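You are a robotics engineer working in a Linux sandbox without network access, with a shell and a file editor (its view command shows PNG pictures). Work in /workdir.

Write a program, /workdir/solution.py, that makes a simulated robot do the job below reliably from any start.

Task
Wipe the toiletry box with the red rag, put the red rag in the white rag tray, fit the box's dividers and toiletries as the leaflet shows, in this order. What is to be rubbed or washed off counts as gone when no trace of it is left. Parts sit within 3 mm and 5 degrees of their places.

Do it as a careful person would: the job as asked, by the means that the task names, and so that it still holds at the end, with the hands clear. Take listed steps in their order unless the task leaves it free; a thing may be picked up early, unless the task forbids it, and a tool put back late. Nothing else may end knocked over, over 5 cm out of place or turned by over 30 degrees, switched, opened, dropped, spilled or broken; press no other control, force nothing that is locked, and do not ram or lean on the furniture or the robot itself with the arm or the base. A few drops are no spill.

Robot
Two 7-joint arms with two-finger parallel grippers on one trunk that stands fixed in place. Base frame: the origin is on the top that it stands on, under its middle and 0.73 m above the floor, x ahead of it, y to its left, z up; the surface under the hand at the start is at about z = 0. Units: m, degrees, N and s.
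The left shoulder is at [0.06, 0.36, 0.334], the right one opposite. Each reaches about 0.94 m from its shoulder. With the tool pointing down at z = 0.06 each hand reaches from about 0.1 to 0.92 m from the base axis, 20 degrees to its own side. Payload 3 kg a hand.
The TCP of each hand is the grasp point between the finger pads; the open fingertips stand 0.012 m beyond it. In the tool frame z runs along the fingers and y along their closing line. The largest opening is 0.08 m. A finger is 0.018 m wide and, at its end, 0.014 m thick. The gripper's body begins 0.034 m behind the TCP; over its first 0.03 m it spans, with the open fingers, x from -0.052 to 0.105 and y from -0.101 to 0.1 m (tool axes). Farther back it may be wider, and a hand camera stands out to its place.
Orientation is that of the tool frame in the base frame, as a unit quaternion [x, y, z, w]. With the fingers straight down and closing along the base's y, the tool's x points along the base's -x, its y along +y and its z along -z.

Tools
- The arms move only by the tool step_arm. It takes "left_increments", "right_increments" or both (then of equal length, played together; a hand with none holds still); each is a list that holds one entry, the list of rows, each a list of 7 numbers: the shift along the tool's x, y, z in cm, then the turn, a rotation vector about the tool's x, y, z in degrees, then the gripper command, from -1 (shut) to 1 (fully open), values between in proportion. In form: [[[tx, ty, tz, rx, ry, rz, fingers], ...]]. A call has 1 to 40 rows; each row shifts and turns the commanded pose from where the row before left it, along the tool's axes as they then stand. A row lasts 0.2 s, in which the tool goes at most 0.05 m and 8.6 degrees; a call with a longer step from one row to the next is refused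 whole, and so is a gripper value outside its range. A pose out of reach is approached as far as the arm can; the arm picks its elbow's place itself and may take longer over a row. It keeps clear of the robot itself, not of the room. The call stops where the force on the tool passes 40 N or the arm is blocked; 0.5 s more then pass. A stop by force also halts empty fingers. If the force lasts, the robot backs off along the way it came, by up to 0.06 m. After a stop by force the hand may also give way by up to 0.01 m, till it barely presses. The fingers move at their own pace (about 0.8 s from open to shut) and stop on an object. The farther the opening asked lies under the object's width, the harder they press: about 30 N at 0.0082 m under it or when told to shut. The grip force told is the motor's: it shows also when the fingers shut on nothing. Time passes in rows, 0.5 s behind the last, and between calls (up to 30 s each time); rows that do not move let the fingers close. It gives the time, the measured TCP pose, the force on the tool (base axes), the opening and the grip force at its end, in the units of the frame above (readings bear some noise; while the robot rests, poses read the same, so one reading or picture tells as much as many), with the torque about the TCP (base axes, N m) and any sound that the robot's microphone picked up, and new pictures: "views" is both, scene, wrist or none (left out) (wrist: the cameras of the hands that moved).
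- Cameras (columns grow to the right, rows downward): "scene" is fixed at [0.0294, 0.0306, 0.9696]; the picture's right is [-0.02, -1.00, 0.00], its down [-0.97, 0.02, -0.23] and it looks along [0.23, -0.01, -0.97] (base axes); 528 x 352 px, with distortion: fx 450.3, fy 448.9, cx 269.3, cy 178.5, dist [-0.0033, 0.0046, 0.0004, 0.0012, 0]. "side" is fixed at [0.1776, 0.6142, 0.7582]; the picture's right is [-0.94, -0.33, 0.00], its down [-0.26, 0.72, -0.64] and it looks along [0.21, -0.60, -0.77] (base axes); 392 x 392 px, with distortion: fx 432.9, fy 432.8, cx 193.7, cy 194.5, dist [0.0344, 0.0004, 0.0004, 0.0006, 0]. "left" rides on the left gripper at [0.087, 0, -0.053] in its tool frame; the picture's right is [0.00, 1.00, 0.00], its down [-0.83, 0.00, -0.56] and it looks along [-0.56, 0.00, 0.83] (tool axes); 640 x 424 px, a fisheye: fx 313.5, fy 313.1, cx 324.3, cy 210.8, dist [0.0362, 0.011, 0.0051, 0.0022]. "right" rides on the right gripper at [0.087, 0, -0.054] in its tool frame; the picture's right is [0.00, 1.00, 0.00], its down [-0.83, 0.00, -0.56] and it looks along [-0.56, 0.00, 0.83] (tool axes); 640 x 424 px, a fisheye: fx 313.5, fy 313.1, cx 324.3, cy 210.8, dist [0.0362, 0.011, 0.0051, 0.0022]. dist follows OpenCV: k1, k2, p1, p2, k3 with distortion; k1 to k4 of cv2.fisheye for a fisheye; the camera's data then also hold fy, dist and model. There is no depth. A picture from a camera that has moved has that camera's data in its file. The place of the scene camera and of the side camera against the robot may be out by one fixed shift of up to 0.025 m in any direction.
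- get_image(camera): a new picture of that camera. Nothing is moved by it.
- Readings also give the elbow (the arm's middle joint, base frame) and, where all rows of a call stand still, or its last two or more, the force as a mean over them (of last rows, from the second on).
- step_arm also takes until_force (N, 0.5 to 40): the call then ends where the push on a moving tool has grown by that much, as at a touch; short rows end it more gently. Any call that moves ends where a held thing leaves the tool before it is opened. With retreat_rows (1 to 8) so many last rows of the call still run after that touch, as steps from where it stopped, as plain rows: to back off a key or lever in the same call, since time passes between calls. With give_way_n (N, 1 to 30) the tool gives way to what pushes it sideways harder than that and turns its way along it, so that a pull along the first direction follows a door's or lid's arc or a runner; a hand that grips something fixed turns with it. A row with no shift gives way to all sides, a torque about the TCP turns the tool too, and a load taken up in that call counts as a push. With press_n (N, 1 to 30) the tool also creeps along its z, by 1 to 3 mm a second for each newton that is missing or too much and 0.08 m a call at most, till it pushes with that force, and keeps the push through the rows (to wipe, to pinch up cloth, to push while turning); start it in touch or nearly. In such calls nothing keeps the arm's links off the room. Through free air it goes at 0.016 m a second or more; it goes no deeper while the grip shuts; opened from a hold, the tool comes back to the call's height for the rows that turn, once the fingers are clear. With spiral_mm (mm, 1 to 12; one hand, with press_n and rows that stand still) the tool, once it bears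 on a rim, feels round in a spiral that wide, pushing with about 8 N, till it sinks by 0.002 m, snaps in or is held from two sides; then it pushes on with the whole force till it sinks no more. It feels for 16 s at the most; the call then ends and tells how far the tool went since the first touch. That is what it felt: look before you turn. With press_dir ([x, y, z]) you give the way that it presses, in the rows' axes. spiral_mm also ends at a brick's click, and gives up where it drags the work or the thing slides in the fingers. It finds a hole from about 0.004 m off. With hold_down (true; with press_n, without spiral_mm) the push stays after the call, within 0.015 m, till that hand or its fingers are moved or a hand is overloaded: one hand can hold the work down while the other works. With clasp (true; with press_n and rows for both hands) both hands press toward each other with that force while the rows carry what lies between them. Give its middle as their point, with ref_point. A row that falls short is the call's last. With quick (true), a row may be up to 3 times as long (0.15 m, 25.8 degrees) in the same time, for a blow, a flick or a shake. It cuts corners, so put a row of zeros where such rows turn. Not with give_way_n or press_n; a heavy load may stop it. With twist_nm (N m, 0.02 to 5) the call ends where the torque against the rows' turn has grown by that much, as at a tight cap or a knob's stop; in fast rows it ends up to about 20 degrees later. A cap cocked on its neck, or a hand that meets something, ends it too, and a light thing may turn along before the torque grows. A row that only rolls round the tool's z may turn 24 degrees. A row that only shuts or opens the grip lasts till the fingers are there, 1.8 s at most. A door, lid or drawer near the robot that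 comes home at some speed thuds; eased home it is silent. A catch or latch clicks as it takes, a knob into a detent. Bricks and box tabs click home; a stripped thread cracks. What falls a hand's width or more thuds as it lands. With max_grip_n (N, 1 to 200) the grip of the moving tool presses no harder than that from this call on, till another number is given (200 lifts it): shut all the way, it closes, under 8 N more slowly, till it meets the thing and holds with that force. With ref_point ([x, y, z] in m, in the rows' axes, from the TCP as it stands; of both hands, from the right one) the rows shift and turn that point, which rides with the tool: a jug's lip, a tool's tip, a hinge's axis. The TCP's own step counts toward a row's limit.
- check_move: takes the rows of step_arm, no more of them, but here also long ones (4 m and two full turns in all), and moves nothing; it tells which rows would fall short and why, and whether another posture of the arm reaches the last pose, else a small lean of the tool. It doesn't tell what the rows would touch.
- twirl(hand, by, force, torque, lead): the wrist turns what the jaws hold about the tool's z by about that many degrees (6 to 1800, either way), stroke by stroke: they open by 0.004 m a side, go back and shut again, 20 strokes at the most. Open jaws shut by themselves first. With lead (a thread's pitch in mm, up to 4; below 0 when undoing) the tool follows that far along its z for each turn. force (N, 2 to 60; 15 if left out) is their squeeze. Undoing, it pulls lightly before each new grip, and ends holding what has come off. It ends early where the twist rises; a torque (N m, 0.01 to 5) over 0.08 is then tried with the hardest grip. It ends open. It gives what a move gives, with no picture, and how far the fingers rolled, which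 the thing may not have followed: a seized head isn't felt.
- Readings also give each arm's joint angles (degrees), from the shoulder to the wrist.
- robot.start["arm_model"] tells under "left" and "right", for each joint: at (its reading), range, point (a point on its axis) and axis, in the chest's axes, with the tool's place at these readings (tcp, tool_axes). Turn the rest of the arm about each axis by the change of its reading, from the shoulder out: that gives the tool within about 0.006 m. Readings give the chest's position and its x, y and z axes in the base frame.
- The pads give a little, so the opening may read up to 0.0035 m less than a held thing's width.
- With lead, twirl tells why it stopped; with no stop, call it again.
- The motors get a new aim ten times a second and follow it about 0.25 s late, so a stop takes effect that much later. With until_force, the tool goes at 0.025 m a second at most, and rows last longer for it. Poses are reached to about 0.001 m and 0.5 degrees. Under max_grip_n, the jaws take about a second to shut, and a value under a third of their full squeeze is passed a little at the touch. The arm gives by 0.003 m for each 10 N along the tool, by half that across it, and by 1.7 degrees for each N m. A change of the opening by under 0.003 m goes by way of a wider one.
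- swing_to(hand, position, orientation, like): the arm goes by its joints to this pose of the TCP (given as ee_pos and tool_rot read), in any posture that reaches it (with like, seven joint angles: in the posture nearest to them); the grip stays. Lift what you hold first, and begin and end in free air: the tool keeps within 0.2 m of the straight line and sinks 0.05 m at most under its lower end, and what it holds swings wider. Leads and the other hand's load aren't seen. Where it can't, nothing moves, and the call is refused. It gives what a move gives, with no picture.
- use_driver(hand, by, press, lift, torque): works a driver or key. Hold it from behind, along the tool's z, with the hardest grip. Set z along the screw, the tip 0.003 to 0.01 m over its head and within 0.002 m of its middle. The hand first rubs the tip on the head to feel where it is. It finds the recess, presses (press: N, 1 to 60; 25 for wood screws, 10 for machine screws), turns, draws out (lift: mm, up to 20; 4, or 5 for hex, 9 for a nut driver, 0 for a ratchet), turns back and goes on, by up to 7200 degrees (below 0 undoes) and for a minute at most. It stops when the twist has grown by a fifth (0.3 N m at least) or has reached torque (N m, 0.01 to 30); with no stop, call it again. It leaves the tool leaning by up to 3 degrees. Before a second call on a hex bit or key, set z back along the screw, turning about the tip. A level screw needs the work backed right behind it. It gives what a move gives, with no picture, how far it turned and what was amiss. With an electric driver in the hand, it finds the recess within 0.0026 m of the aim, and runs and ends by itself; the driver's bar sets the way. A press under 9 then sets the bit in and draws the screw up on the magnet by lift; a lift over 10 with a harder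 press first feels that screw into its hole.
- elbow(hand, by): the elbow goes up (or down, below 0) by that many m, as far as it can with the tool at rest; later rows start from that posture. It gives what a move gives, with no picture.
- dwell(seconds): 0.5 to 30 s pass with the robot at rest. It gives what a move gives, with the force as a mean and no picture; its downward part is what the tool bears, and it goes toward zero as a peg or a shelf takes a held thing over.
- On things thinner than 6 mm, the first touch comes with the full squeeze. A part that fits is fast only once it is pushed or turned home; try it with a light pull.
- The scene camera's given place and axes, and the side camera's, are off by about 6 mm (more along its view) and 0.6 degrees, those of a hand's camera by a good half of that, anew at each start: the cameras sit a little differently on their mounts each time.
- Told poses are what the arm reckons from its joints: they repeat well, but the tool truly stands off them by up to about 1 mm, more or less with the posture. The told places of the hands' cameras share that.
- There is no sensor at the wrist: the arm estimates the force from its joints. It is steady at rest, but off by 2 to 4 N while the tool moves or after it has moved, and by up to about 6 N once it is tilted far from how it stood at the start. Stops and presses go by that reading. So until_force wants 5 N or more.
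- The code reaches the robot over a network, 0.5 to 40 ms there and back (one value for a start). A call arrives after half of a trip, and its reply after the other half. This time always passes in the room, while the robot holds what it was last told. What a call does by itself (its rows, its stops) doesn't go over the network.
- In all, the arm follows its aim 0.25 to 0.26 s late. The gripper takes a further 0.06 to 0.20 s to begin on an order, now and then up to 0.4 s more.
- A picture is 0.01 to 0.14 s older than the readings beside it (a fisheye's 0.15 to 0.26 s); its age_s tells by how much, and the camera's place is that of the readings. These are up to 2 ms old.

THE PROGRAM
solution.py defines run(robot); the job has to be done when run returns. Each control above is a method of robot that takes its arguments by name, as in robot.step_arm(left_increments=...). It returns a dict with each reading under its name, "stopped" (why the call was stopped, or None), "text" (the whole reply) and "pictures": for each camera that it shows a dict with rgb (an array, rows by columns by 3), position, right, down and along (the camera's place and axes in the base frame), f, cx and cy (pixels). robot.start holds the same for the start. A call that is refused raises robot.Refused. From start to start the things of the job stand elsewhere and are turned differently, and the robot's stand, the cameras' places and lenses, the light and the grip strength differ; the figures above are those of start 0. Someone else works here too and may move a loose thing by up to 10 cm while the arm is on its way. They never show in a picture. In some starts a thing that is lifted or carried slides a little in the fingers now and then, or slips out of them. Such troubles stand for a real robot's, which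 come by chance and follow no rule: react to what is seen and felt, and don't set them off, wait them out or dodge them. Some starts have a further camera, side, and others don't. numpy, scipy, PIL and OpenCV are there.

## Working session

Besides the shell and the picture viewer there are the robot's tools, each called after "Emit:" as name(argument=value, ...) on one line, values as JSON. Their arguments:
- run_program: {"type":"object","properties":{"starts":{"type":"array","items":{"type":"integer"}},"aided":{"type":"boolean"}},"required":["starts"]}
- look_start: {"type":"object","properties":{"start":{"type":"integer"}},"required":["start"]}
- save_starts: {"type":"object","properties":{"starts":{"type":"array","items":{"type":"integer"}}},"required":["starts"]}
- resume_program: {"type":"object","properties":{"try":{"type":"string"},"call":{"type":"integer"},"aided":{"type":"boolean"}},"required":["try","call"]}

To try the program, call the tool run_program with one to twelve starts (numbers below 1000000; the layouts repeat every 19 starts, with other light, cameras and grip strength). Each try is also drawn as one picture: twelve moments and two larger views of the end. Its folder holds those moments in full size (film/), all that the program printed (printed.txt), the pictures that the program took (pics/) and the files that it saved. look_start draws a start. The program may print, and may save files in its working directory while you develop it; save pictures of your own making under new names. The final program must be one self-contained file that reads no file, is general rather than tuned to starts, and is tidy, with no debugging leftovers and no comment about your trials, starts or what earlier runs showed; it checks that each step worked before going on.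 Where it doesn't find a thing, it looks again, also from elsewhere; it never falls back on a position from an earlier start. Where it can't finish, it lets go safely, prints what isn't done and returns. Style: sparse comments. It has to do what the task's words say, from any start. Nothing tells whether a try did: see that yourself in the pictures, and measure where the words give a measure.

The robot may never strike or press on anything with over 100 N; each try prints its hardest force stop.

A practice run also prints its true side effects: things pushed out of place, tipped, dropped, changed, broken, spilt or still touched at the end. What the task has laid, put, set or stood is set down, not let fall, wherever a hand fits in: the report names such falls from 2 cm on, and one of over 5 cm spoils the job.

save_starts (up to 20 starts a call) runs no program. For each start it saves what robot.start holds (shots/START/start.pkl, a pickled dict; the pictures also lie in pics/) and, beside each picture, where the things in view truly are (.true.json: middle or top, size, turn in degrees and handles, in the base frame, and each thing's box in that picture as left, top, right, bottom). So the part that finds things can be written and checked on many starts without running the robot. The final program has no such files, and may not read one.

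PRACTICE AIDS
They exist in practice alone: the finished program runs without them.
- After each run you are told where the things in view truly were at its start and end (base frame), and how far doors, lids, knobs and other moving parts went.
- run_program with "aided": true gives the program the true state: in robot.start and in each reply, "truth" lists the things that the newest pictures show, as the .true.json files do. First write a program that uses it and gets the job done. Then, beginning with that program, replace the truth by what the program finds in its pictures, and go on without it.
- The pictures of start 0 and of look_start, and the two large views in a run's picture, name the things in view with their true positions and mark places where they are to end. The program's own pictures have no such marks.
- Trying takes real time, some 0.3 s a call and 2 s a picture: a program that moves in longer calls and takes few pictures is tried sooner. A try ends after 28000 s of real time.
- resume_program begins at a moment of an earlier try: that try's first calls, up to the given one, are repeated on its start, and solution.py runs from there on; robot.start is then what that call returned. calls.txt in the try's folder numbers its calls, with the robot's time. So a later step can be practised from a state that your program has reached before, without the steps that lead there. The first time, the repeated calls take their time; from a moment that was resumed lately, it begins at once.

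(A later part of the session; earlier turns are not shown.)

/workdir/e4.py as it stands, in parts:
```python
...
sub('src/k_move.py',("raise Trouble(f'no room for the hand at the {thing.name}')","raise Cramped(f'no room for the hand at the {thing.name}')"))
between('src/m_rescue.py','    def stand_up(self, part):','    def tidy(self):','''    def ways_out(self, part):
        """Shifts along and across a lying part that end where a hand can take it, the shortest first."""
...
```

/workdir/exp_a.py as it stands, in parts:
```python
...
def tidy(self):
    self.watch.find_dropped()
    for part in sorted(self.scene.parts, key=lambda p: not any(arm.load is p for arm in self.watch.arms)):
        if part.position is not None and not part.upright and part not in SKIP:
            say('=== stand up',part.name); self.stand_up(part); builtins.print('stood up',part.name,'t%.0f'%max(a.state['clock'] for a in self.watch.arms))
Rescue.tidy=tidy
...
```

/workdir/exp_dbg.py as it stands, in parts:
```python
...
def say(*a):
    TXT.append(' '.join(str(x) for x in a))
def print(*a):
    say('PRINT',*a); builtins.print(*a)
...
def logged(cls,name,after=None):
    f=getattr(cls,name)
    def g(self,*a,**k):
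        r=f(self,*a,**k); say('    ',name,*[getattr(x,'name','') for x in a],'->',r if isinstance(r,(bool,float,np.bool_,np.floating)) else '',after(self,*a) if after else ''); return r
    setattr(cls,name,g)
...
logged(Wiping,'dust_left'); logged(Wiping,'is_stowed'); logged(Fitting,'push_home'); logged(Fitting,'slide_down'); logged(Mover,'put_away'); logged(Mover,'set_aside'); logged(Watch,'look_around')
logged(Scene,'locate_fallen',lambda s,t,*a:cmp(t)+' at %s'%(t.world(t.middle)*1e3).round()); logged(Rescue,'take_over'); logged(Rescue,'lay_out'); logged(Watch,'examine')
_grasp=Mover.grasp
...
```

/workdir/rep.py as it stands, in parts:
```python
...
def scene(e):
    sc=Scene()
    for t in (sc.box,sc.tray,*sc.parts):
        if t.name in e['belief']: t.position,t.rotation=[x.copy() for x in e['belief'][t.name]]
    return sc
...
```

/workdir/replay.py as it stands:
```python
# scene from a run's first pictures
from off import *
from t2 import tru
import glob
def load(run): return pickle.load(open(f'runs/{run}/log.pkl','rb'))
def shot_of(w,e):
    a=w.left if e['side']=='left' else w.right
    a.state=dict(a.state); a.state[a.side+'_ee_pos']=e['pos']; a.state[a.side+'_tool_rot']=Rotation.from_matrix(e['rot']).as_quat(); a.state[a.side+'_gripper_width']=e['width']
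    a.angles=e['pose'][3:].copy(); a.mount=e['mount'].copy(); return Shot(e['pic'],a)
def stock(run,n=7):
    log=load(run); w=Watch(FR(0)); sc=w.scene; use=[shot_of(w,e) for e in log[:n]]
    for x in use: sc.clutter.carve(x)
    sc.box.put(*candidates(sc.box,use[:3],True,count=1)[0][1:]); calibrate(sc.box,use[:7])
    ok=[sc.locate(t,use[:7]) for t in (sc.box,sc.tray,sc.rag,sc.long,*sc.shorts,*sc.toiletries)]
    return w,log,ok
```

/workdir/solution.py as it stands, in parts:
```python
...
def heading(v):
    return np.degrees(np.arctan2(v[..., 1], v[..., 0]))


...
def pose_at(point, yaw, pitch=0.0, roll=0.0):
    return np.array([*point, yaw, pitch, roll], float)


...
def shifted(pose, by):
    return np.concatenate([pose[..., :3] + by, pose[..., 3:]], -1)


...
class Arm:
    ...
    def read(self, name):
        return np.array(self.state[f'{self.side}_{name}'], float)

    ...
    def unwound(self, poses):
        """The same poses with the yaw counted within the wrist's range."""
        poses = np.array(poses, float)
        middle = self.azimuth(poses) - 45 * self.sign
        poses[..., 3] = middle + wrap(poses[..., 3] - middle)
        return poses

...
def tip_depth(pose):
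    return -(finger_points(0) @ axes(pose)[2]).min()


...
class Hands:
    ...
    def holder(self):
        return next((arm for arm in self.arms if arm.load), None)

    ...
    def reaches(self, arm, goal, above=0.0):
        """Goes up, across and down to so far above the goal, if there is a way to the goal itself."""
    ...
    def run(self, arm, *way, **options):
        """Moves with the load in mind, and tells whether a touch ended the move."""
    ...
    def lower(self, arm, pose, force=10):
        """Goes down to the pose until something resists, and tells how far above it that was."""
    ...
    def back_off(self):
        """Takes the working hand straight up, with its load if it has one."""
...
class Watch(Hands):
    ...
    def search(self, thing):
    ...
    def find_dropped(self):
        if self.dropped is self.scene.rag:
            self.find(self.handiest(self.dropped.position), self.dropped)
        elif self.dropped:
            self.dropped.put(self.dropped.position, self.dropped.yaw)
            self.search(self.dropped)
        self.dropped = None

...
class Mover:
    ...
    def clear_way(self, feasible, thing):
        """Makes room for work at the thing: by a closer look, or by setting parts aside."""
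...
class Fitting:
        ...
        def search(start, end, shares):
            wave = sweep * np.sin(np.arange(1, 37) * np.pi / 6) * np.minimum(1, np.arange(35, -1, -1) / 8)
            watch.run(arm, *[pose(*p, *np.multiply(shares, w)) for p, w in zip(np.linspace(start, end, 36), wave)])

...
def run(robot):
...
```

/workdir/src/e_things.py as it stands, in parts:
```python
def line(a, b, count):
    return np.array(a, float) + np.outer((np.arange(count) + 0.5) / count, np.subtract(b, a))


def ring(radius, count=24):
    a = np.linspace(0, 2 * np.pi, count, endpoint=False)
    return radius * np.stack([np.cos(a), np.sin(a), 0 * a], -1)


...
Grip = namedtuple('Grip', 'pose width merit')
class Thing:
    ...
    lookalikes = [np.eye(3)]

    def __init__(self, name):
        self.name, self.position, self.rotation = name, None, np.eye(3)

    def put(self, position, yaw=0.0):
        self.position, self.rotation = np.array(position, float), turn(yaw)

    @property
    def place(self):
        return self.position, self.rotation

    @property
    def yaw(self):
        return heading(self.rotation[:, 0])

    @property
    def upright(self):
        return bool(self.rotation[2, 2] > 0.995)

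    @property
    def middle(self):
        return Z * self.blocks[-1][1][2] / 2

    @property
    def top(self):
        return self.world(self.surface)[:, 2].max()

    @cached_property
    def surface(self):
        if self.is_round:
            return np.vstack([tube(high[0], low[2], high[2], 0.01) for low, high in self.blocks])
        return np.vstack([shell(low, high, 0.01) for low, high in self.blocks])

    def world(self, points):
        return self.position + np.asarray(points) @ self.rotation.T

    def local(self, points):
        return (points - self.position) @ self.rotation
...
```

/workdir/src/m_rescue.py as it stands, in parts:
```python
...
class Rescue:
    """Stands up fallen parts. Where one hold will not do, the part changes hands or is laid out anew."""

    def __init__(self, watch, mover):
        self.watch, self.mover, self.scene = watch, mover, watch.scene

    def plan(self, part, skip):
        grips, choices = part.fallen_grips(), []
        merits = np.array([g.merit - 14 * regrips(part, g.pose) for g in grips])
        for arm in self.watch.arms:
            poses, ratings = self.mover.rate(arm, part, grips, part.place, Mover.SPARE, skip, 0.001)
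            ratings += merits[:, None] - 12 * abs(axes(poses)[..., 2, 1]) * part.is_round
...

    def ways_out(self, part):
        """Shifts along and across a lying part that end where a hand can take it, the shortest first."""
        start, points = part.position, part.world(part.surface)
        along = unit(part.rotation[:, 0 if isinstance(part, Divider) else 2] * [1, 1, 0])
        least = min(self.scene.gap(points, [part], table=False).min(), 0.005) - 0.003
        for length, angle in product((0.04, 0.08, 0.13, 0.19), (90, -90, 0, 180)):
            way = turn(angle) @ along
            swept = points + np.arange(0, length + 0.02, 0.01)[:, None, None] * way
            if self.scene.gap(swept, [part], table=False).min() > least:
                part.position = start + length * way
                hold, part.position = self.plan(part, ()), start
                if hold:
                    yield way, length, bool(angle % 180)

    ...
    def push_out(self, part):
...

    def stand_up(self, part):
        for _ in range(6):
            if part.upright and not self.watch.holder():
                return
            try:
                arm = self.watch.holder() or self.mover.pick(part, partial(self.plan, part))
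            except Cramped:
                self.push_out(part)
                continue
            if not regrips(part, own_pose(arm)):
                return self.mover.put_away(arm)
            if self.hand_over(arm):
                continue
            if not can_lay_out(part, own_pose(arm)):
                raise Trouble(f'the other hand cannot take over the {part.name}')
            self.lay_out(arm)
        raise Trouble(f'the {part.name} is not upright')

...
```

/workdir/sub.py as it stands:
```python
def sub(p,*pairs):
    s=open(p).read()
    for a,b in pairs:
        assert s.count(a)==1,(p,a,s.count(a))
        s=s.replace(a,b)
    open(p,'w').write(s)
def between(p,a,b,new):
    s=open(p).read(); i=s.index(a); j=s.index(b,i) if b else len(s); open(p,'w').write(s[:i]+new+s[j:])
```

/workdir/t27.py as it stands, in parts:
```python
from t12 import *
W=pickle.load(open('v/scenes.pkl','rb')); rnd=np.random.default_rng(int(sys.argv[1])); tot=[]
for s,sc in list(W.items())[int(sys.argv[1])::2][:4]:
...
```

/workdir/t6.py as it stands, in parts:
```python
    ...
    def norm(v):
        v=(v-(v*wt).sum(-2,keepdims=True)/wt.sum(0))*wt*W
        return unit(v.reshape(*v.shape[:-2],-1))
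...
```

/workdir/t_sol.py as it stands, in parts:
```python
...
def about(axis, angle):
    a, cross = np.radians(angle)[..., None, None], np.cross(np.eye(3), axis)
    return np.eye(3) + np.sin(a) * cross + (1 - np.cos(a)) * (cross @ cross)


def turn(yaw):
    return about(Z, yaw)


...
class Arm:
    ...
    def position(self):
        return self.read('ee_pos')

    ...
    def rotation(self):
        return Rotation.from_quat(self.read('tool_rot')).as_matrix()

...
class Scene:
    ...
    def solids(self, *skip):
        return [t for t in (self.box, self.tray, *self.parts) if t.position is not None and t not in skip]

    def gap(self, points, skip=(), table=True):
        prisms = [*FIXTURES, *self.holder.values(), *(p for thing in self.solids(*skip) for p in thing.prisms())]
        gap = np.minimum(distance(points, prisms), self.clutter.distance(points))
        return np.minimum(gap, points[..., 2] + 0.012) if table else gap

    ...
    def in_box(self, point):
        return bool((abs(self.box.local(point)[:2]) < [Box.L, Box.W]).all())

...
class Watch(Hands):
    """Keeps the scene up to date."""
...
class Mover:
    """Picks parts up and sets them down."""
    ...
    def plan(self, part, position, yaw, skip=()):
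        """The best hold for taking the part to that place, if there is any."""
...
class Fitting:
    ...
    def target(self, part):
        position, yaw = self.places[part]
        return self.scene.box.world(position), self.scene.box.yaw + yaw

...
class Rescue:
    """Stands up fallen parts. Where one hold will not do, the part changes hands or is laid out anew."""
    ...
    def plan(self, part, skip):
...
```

```bash
cd /workdir; ls runs/023_start36 runs/023_start36/film | head -40; cat runs/023_start36/calls.txt | head -5; grep -c . runs/023_start36/calls.txt; grep -n "left the tool" runs/*/calls.txt | head
```

```text
runs/023_start36:
calls.txt
film
film.png
log.pkl
pics
printed.txt
solution.py
trace.txt

runs/023_start36/film:
00_0s.png
01_28s.png
02_52s.png
03_84s.png
04_103s.png
05_133s.png
06_161s.png
07_218s.png
08_265s.png
09_337s.png
10_403s.png
11_495s.png
1 0.8 s step_arm
2 1.5 s step_arm
3 1.6 s check_move
4 3.3 s step_arm
5 3.3 s check_move
236
```

```bash
cd /workdir; cat > t28.py <<'E'
from t12 import *
W=pickle.load(open('v/scenes.pkl','rb')); rnd=np.random.default_rng(int(sys.argv[1])); cases=[]
for s,sc in list(W.items())[int(sys.argv[1])::2]:
    w=Watch(FR(s)); w.scene=sc; f=Fitting(w,None); out=[]; m=Mover(w); R=Rescue(w,m)
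    sc.rag.cells=sc.rag.cells-sc.rag.position+sc.tray.position
    for p in sc.parts:
        a=p.position.copy(); b=f.target(p)[0]; div=isinstance(p,Divider)
        for k in range(2):
            for _ in range(400):
                c=a+(b-a)*rnd.uniform(0,0.6)+np.r_[rnd.normal(size=2)*(.03 if div else .055),0]; c[2]=p.width/2
                p.rotation=turn(rnd.uniform(0,360))@about(X if div else Y,90); p.position=c-p.rotation@p.middle
                if sc.gap(p.world(p.surface),[p],False).min()>0.001 and not sc.in_box(c): break
            else: continue
            cases.append((s,p.name,pickle.dumps(sc)))
        p.put(*f.target(p)); sc.fitted[p]=None
pickle.dump(cases,open(f'v/cases{sys.argv[1]}.pkl','wb')); print(len(cases))
E
python t28.py 0 & python t28.py 1; wait; ls -la v/cases*; sed -n 300,420p src/e_things.py
```

```text
57
75
-rw-r--r-- 1 agent agent 929806588 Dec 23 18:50 v/cases0.pkl
-rw-r--r-- 1 agent agent 706724780 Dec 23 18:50 v/cases1.pkl
            edges.append(edge([s * r, -h / 2, top], [s * r, h / 2, top], -s * X, 4, sense))
            if self.is_short and (close or fine) and s * eye[0] > -0.02:
                edges.append(edge([s * 0.0036, -h / 2, top], [s * 0.0036, h / 2, top], s * X, 3))
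            if close and s * eye[0] > r + 0.008 and abs(eye[1]) < h:
                edges += [edge([s * r, t * h, 0.002], [s * r, t * h, top - 0.002], -t * Y, 6, sense) for t in (-1, 1)]
                edges.append(edge([s * r, -h / 2, 0], [s * r, h / 2, 0], Z, 4, sense))
        return edges


class Balm(Thing):
    is_round, width, height = True, 0.046, 0.068
    blocks = [column(0.023, 0, 0.068)]
    holds = [(0, 0.0605, 0, 0.046, 0), (0, 0.064, 0, 0.046, -1.5)]
    lookalikes = [np.eye(3), about(X, 180)]

    def pattern(self):
        disc = np.vstack([ring(0.018), ring(0.01, 12)])
        return [('orange', 0.068, disc, 0.6), ('orange', 0.048, disc, 0.4), ('orange', 0.068, ring(0.031), -0.5)]

    def edges(self, eye, fine):
        return (cylinder_outline(eye, 0.0227, 0.054, 0.0665, 'orange', (False, True))
                + cylinder_outline(eye, 0.0221, 0.0438, 0.047, 'orange', (True, False)))

    def colours(self):
        return [[('orange', hoops(0.013, 0.05, 0.062), 0.8), ('orange', hoops(0.013, 0.004), 0.3),
                 ('orange', hoops(0.008, 0.025), -0.3), ('orange', hoops(0.035, 0.056), -0.3),
                 ('orange', hoops(0.008, -0.012, 0.08), -0.3)]]

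    def marks(self, eye):
        near = unit(eye * [1, 1, 0])
        arc = 0.0222 * turn(np.arange(-40, 41, 10)) @ near
        return [(arc + Z * 0.05, arc + Z * 0.018, 'orange', near)]

    def outline(self, eye):
        return [*cylinder_outline(eye, 0.0227, 0.05, 0.0665, 'orange', (False, True)),
                *cylinder_outline(eye, 0.0221, 0.001, 0.0095, 'orange', (True, False)),
                *cylinder_outline(eye, 0.0222, 0.013, 0.04, 'grey', (False, False)),
                border(eye, 0.0222, 0.0438, Z, 'orange'), border(eye, 0.0222, 0.01, -Z, 'orange')]


class Lotion(Thing):
    is_round, width, height = True, 0.038, 0.11
    blocks = [column(0.019, 0, 0.086), column(0.011, 0.086, 0.11)]
    holds = [(0, 0.078, 0, 0.038, 0), (0, 0.081, 0, 0.038, -1.5), (0, 0.104, 0, 0.022, -12)]

    def pattern(self):
        return [('green', 0.074, ring(0.0155), 0.65), ('white', 0.11, ring(0.006, 12), 0.35),
                ('green', 0.074, ring(0.03), -0.3)]

    def edges(self, eye, fine):
        return (cylinder_outline(eye, 0.0107, 0.0915, 0.109, 'white')
                + cylinder_outline(eye, 0.0185, 0.059, 0.08, 'green'))

    def colours(self):
        return [[('green', hoops(0.01, 0.066, 0.08), 0.6), ('green', hoops(0.01, 0.007), 0.35),
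                 ('white', hoops(0.008, 0.028, 0.044), 0.15), ('white', hoops(0.003, 0.102), 0.15),
                 ('green', hoops(0.03, 0.007, 0.072), -0.3), ('green', hoops(0.006, -0.012, 0.036, 0.106), -0.4)]]

    def outline(self, eye):
        return [*cylinder_outline(eye, 0.0107, 0.094, 0.109, 'white', (False, True)),
                *cylinder_outline(eye, 0.0185, 0.059, 0.08, 'green', (False, False)),
                *cylinder_outline(eye, 0.0187, 0.018, 0.054, 'white', (False, False)),
                *cylinder_outline(eye, 0.0182, 0.0005, 0.0145, 'green', (True, False)),
                border(eye, 0.0187, 0.0575, -Z, 'white'), border(eye, 0.0187, 0.0155, Z, 'white')]


class Toner(Thing):
    width, height = 0.035, 0.138
    blocks = [column(0.0175, 0, 0.1045), column(0.0105, 0.1045, 0.118), column(0.0077, 0.118, 0.138)]
    holds = [(0, 0.088, -0.0055, 0.035, 0), (0, 0.1055, 0, 0.035, -5),
             *((twist, 0.088, -0.005, 0.035, -22) for twist in (-28, -15, 15, 28)),
             *((twist, 0.1195, 0, 0.021, -10) for twist in range(0, 90, 15))]
    yaws = range(0, 90, 15)
    symmetry = 90
    lookalikes = [turn(0), turn(30), turn(60)]

    def pattern(self):
        return [('pink', 0.1, frame_of(0.014, 0.014), 0.45), ('pink', 0.06, frame_of(0.015, 0.015), 0.3),
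                ('white', 0.136, ring(0.004, 8), 0.25), ('pink', 0.1, frame_of(0.023, 0.023), -0.3)]

    def edges(self, eye, fine):
        half, top = 0.0171, 0.102
        edges = cylinder_outline(eye, 0.0072, 0.125, 0.1375, 'white', (False, True))
        for n in ring(1, 4):
            t = np.cross(Z, n)
            if (n @ eye > half) != (eye[2] > top):
                edges.append(edge(n * half - t * 0.013 + Z * top, n * half + t * 0.013 + Z * top, -n, 10, 'pink'))
            if (n @ eye > half) != (t @ eye > half):
                corner = (n + t) * 0.01635
                edges.append(edge(corner + Z * 0.045, corner + Z * 0.098, -unit(n + t), 10, 'pink'))
        return edges

    def colours(self):
        return [[('pink', hoops(0.01, 0.008, 0.038, 0.066, 0.096), 0.9), ('white', hoops(0.003, 0.113, 0.13), 0.25),
                 ('pink', hoops(0.032, 0.02, 0.085), -0.3), ('pink', hoops(0.006, -0.013, 0.122), -0.3)]]

    def outline(self, eye):
        return (block_outline(eye, *column(0.0166, 0.0008, 0.1035), 'pink', 0.004)
                + cylinder_outline(eye, 0.0072, 0.125, 0.1375, 'white', (False, True)))


class Tray(Thing):
    L, W, RIM = 0.09, 0.07, 0.025
    blocks = [([-L, -W, 0], [L, W, 0.004]), ([-L, -W, 0], [L, 0.006 - W, RIM]), ([-L, W - 0.006, 0], [L, W, RIM]),
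              ([-L, -W, 0], [0.006 - L, W, RIM]), ([L - 0.006, -W, 0], [L, W, RIM])]
    yaws = range(0, 180, 3)
    symmetry = 180
    least_score = 0.45

    def pattern(self):
        return [('white', 0.022, frame_of(0.083, 0.063), 0.6), ('white', 0.01, frame_of(0.07, 0.05), 0.1),
                ('white', 0.022, frame_of(0.098, 0.078), -0.3), ('table', 0.022, frame_of(0.098, 0.078), 0.3)]

    def edges(self, eye, fine):
        x, y, z = self.L, self.W, self.RIM
        return [e for s in (-1, 1) for e in (edge([-0.07, s * y, z], [0.07, s * y, z], -s * Y, 16, 'white'),
                                             edge([s * x, -0.05, z], [s * x, 0.05, z], -s * X, 12, 'white'))]
```

```bash
cd /workdir; rm v/cases*.pkl; cat > t28.py <<'E'
from t12 import *
W=pickle.load(open('v/scenes.pkl','rb')); rnd=np.random.default_rng(5); cases=[]
for s,sc in W.items():
    w=Watch(FR(s)); w.scene=sc; f=Fitting(w,None)
    for i,p in enumerate(sc.parts):
        a=p.position.copy(); b=f.target(p)[0]; div=isinstance(p,Divider)
        for k in range(2):
            for _ in range(400):
                c=a+(b-a)*rnd.uniform(0,0.6)+np.r_[rnd.normal(size=2)*(.03 if div else .055),0]; c[2]=p.width/2
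                p.rotation=turn(rnd.uniform(0,360))@about(X if div else Y,90); p.position=c-p.rotation@p.middle
                if sc.gap(p.world(p.surface),[p],False).min()>0.001 and not sc.in_box(c): break
            else: continue
            cases.append((s,i,[t.place for t in sc.parts]))
        p.put(*f.target(p)); sc.fitted[p]=None
pickle.dump(cases,open(f'v/cases.pkl','wb')); print(len(cases))
E
cat > cases.py <<'E'
from t12 import *
W=pickle.load(open('v/scenes.pkl','rb')); CASES=pickle.load(open('v/cases.pkl','rb'))
for sc in W.values(): sc.rag.cells=sc.rag.cells-sc.rag.position+sc.tray.position
def case(n):
    s,i,places=CASES[n]; sc=W[s]; w=Watch(FR(s)); w.scene=sc; sc.fitted={t:None for t in sc.parts[:i]}
    for k,(t,pl) in enumerate(zip(sc.parts,places)):
        t.position,t.rotation=pl[0].copy(),pl[1].copy()
        if k<=i: t.in_holder=False; t.foot=0
    m=Mover(w); p=sc.parts[i]; c=p.world(p.middle)
    return w,sc,m,Rescue(w,m),p,'%d L%d %s(%.0f,%.0f)'%(n,s,p.name[:3],c[0]*1e3,c[1]*1e3)
E
cat > t29.py <<'E'
from cases import *
for n in range(int(sys.argv[1]),len(CASES),2):
    w,sc,m,R,p,tag=case(n); how='ok'
    if not R.plan(p,()):
        loose=[t for t in sc.parts if t not in sc.fitted and t is not p]
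        if R.plan(p,loose): how='loose'
        elif R.plan(p,[sc.box,*sc.fitted]): how='box'
        elif R.plan(p,sc.solids()): how='all'
        else:
            h=sc.holder; sc.holder={}; how='holder' if R.plan(p,sc.solids()) else 'reach/clutter'; sc.holder=h
    print(tag,how,flush=True)
E
python t28.py; (timeout 570 python t29.py 0 > v/t29_0.txt 2>&1 &) ; timeout 560 python t29.py 1 > v/t29_1.txt 2>&1; sleep 12; cat v/t29_?.txt | awk '{print $4}' | sort | uniq -c; cat v/t29_?.txt | grep -v ' ok' | sort -k4 | tr '\n' ';'
```

```text
130
      7 all
     22 box
      6 holder
      5 loose
     72 ok
      9 reach/clutter
102 L16 fir(395,-95) all;119 L18 fir(284,32) all;33 L5 fir(365,5) all;35 L5 sec(388,8) all;36 L5 sec(387,30) all;64 L10 fir(318,55) all;94 L14 sec(219,-202) all;10 L2 sec(294,-95) box;100 L14 ton(372,-44) box;104 L16 sec(216,-124) box;111 L16 ton(378,19) box;117 L17 ton(363,110) box;12 L2 lon(278,-100) box;129 L18 ton(338,27) box;13 L2 bal(251,-110) box;23 L3 ton(386,47) box;24 L3 ton(344,-89) box;25 L4 sec(153,-9) box;34 L5 fir(396,28) box;45 L6 bal(185,-7) box;55 L8 ton(189,-115) box;65 L10 fir(245,44) box;68 L10 lon(247,30) box;7 L2 fir(295,-91) box;8 L2 fir(246,-110) box;84 L13 sec(312,-77) box;85 L13 sec(321,-61) box;9 L2 sec(315,-72) box;97 L14 lot(68,-193) box;121 L18 sec(268,30) holder;16 L2 lot(392,-230) holder;6 L1 ton(273,-86) holder;66 L10 sec(295,43) holder;67 L10 sec(278,40) holder;82 L13 fir(291,-84) holder;15 L2 lot(469,-234) loose;20 L3 bal(308,-105) loose;51 L8 bal(248,-185) loose;52 L8 bal(217,-203) loose;77 L11 bal(396,-286) loose;1 L1 bal(-25,-208) reach/clutter;42 L5 lot(506,-158) reach/clutter;48 L6 lot(392,111) reach/clutter;50 L6 ton(207,-217) reach/clutter;61 L9 lot(594,-205) reach/clutter;70 L10 bal(114,-55) reach/clutter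;75 L10 ton(441,-185) reach/clutter;91 L13 lot(447,-276) reach/clutter;98 L14 lot(175,-263) reach/clutter;
```

```bash
cd /workdir; cat sub.py; python - <<'E'
from sub import *
between('src/m_rescue.py','    def ways_out(self, part):','    def stand_up(self, part):','''    def ways_out(self, part, skip):
        """The shifts that a lying part has room for, the shortest first."""
        points = part.world(part.surface)
        least = min(self.scene.gap(points, [part], table=False).min(), 0.005) - 0.003
        for length, way in product((0.04, 0.08, 0.13, 0.19), ring(1, 12) @ turn(part.bearing).T):
            swept = points + np.arange(0, length + 0.02, 0.01)[:, None, None] * way
            if self.scene.gap(swept, [part, *skip], table=False).min() > least:
                yield length * way

    def plan_drag(self, part, skip):
        """An arm, a pose with its fingertips on the part, and a shift to where the part can be taken."""
        poses = np.array([pose_at(spot, part.bearing + twist, pitch) for spot in part.world(part.spine)
                          for twist in range(0, 360, 180 if part.is_round else 30) for pitch in (0, 14, -14, 28, -28)])
        poses[:, 2] += part.width / 2 + np.array([tip_depth(pose) for pose in poses])
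        costs = 0.1 * abs(poses[:, 4]) + 100 * np.linalg.norm((poses[:, :3] - part.world(part.middle))[:, :2], axis=1)
        for shift in self.ways_out(part, skip):
            choices = []
            for arm in self.watch.arms:
                starts, ratings = arm.unwound(poses), 0 * costs + 100
                for share in np.linspace(0, 1, 6):
                    free = np.flatnonzero(ratings > 0)
                    if len(free):
                        ratings[free] = np.minimum(ratings[free], self.watch.rating(
                            arm, shifted(starts[free], share * shift), self.SPREAD, [part, *skip], least=0.002))
                choices.append(((ratings - costs).max(), arm, starts[(ratings - costs).argmax()]))
            rating, arm, pose = max(choices, key=lambda choice: choice[0])
            if rating > -500:
                start, part.position = part.position, part.position + shift
                hold, part.position = self.plan(part, skip), start
                if hold:
                    return arm, pose, shift

    def drag_out(self, part):
        watch = self.watch
        arm, pose, shift = self.mover.clear_way(partial(self.plan_drag, part), part)
        arm.opening = self.SPREAD
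        if watch.reaches(arm, pose, 0.06):
            if watch.lower(arm, shifted(pose, Z * 0.006), 8) < 0.003:
                watch.run(arm, shifted(pose, -Z * 0.008), step=0.002, until_force=5)
                watch.run(arm, shifted(arm.pose, shift), step=0.005, press_n=5, press_dir=arm.downward)
                part.position = part.position + shift
            arm.refused.append(pose)
            watch.back_off()
            watch.dropped = part
            watch.search(part)

''')
sub('src/m_rescue.py',('self.push_out(part)','self.drag_out(part)'),('''laid out anew."""
''','''laid out anew."""
    SPREAD = 0.014
'''))
sub('src/e_things.py',('''    @property
    def top(self):''','''    @property
    def bearing(self):
        """The way that it points when it lies."""
        return heading(self.rotation @ (self.spine[-1] - self.spine[0]))

    @property
    def spine(self):
        return line(Z * 0.01, Z * (self.blocks[0][1][2] - 0.01), 3)

    @property
    def top(self):'''),('''    @cached_property
    def odd_grips(self):
        grips = [Grip(pose_at([x, 0, height], 0, pitch)''','''    @property
    def spine(self):
        return line(self.middle - X * self.reach, self.middle + X * self.reach, 5)

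    @cached_property
    def odd_grips(self):
        grips = [Grip(pose_at([x, 0, height], 0, pitch)'''))
E
cat src/*.py > solution.py
cat > t30.py <<'E'
from cases import *
bad=[int(l.split()[0]) for f in (0,1) for l in open(f'v/t29_{f}.txt') if l.split()[-1]!='ok']
for n in sorted(bad)[int(sys.argv[1])::2]:
    w,sc,m,R,p,tag=case(n); t=time.time(); d=R.plan_drag(p,()); how='drag'
    if not d:
        loose=[t for t in sc.parts if t not in sc.fitted and t is not p]
        d=R.plan_drag(p,loose); how='dragB' if d else 'X'
    print(tag,how,'%s %s %s'%(d[0].side,d[1][3:].round(),(d[2][:2]*1e3).round()) if d else '','%.0fs'%(time.time()-t),flush=True)
E
(timeout 570 python t30.py 0 > v/t30_0.txt 2>&1 &) ; timeout 560 python t30.py 1 > v/t30_1.txt 2>&1; sleep 12; cat v/t30_?.txt | sort -k4,4
```

```text
def sub(p,*pairs):
    s=open(p).read()
    for a,b in pairs:
        assert s.count(a)==1,(p,a,s.count(a))
        s=s.replace(a,b)
    open(p,'w').write(s)
def between(p,a,b,new):
    s=open(p).read(); i=s.index(a); j=s.index(b,i) if b else len(s); open(p,'w').write(s[:i]+new+s[j:])
1 L1 bal(-25,-208) X  2s
112 L17 fir(127,62) X  6s
129 L18 ton(338,27) X  3s
34 L5 fir(396,28) X  2s
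35 L5 sec(388,8) X  1s
42 L5 lot(506,-158) X  2s
61 L9 lot(594,-205) X  1s
70 L10 bal(114,-55) X  2s
77 L11 bal(396,-286) X  1s
91 L13 lot(447,-276) X  2s
97 L14 lot(68,-193) X  7s
98 L14 lot(175,-263) X  1s
10 L2 sec(294,-95) drag left [-67.  28.   0.] [37. 15.] 2s
100 L14 ton(372,-44) drag left [-184.    0.    0.] [ -6. -80.] 8s
104 L16 sec(216,-124) drag left [-114.    0.    0.] [-37.  16.] 1s
111 L16 ton(378,19) drag right [-6.  0.  0.] [ 65. -47.] 7s
117 L17 ton(363,110) drag right [185.   0.   0.] [  7. -80.] 4s
119 L18 fir(284,32) drag right [82.  0.  0.] [-79.  11.] 3s
12 L2 lon(278,-100) drag left [-82.  28.   0.] [-40.  -5.] 2s
121 L18 sec(268,30) drag left [-100.   14.    0.] [-39.   7.] 1s
13 L2 bal(251,-110) drag left [-24.   0.   0.] [-32. -24.] 2s
16 L2 lot(392,-230) drag left [-94.   0.   0.] [ -3. -40.] 2s
23 L3 ton(386,47) drag left [-169.  -14.    0.] [  8. -39.] 2s
24 L3 ton(344,-89) drag right [120. -14.   0.] [35. 20.] 1s
25 L4 sec(153,-9) drag left [-61.  28.   0.] [-40.   1.] 2s
33 L5 fir(365,5) drag left [-85.  14.   0.] [-80.  -7.] 2s
36 L5 sec(387,30) drag left [-68.  14.   0.] [-74. -30.] 4s
45 L6 bal(185,-7) drag left [-182.    0.    0.] [-35. -18.] 4s
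48 L6 lot(392,111) drag right [78.  0.  0.] [-13.  38.] 4s
50 L6 ton(207,-217) drag left [-24. -14.   0.] [-23.  33.] 1s
51 L8 bal(248,-185) drag left [57. 28.  0.] [-40.   2.] 4s
55 L8 ton(189,-115) drag left [-89.  28.   0.] [ 21. -34.] 0s
6 L1 ton(273,-86) drag left [-120.    0.    0.] [ -0. -40.] 2s
67 L10 sec(278,40) drag left [-227.  -14.    0.] [-78. -18.] 3s
68 L10 lon(247,30) drag left [-82.  14.   0.] [-37.  15.] 1s
7 L2 fir(295,-91) drag left [-79.  14.   0.] [-127.  -26.] 5s
75 L10 ton(441,-185) drag left [-92. -14.   0.] [ 1. 40.] 3s
8 L2 fir(246,-110) drag left [-264.    0.    0.] [-32. -24.] 1s
82 L13 fir(291,-84) drag right [129.  14.   0.] [40.  6.] 1s
84 L13 sec(312,-77) drag left [-228.    0.    0.] [ 38. -13.] 1s
85 L13 sec(321,-61) drag left [-220.    0.    0.] [39. -7.] 2s
9 L2 sec(315,-72) drag left [-77.  14.   0.] [39.  9.] 2s
102 L16 fir(395,-95) dragB left [13.  0.  0.] [ 27. -29.] 7s
120 L18 fir(367,-43) dragB left [-79.   0.   0.] [-13. -38.] 2s
15 L2 lot(469,-234) dragB left [-22. -14.   0.] [32. 24.] 1s
20 L3 bal(308,-105) dragB left [-72.   0.   0.] [-38. -12.] 1s
52 L8 bal(217,-203) dragB left [-88.   0.   0.] [  1. -40.] 6s
64 L10 fir(318,55) dragB left [-65.  14.   0.] [73. 33.] 3s
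65 L10 fir(245,44) dragB left [-87.  14.   0.] [130.   7.] 3s
66 L10 sec(295,43) dragB left [-94.  28.   0.] [40. -3.] 1s
94 L14 sec(219,-202) dragB left [-96.   0.   0.] [-37. -16.] 1s
```

```bash
cd /workdir; python - <<'E'
from sub import *
between('src/m_rescue.py','    def drag_out(self, part):','    def stand_up(self, part):','''    def drag_out(self, part):
        watch = self.watch
        arm, pose, shift = self.mover.clear_way(partial(self.plan_drag, part), part)
        arm.opening = self.SPREAD
        if watch.reaches(arm, pose, 0.06):
            arm.refused.append(pose)
            part.put(part.world(part.middle) * [1, 1, 0] + shift)
            watch.dropped = part
            if watch.lower(arm, shifted(pose, Z * 0.006), 8) < 0.003:
                watch.run(arm, shifted(pose, -Z * 0.008), step=0.002, until_force=5)
                watch.run(arm, shifted(arm.pose, shift), step=0.005, press_n=5, press_dir=arm.downward)
            watch.back_off()
            watch.find_dropped()

''')
sub('exp_dbg.py',("logged(Watch,'examine')","logged(Watch,'examine'); logged(Rescue,'drag_out')"))
s=open('exp_a.py').read()
s=s.replace("say('=== stand up',part.name); self.stand_up(part)","say('=== stand up',part.name); force_drag(self,part); self.stand_up(part)")
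s+='''
DRAGGED=set()
def force_drag(self,part):
    if part in DRAGGED or self.watch.holder(): return
    DRAGGED.add(part); d=self.plan_drag(part,())
    if d:
        a=part.world(part.middle); b0=part.bearing; self.drag_out(part)
        builtins.print('DRAG',part.name,d[0].side,d[1][3:].round(),'want',(d[2][:2]*1e3).round(),'got',((part.world(part.middle)-a)*1e3).round(),'bearing %.0f -> %.0f'%(b0,part.bearing))
'''
open('exp_a2.py','w').write(s)
E
cat src/*.py exp_dbg.py exp_a2.py > solution.py; python -c "import solution"
```

```text
(no output)
```

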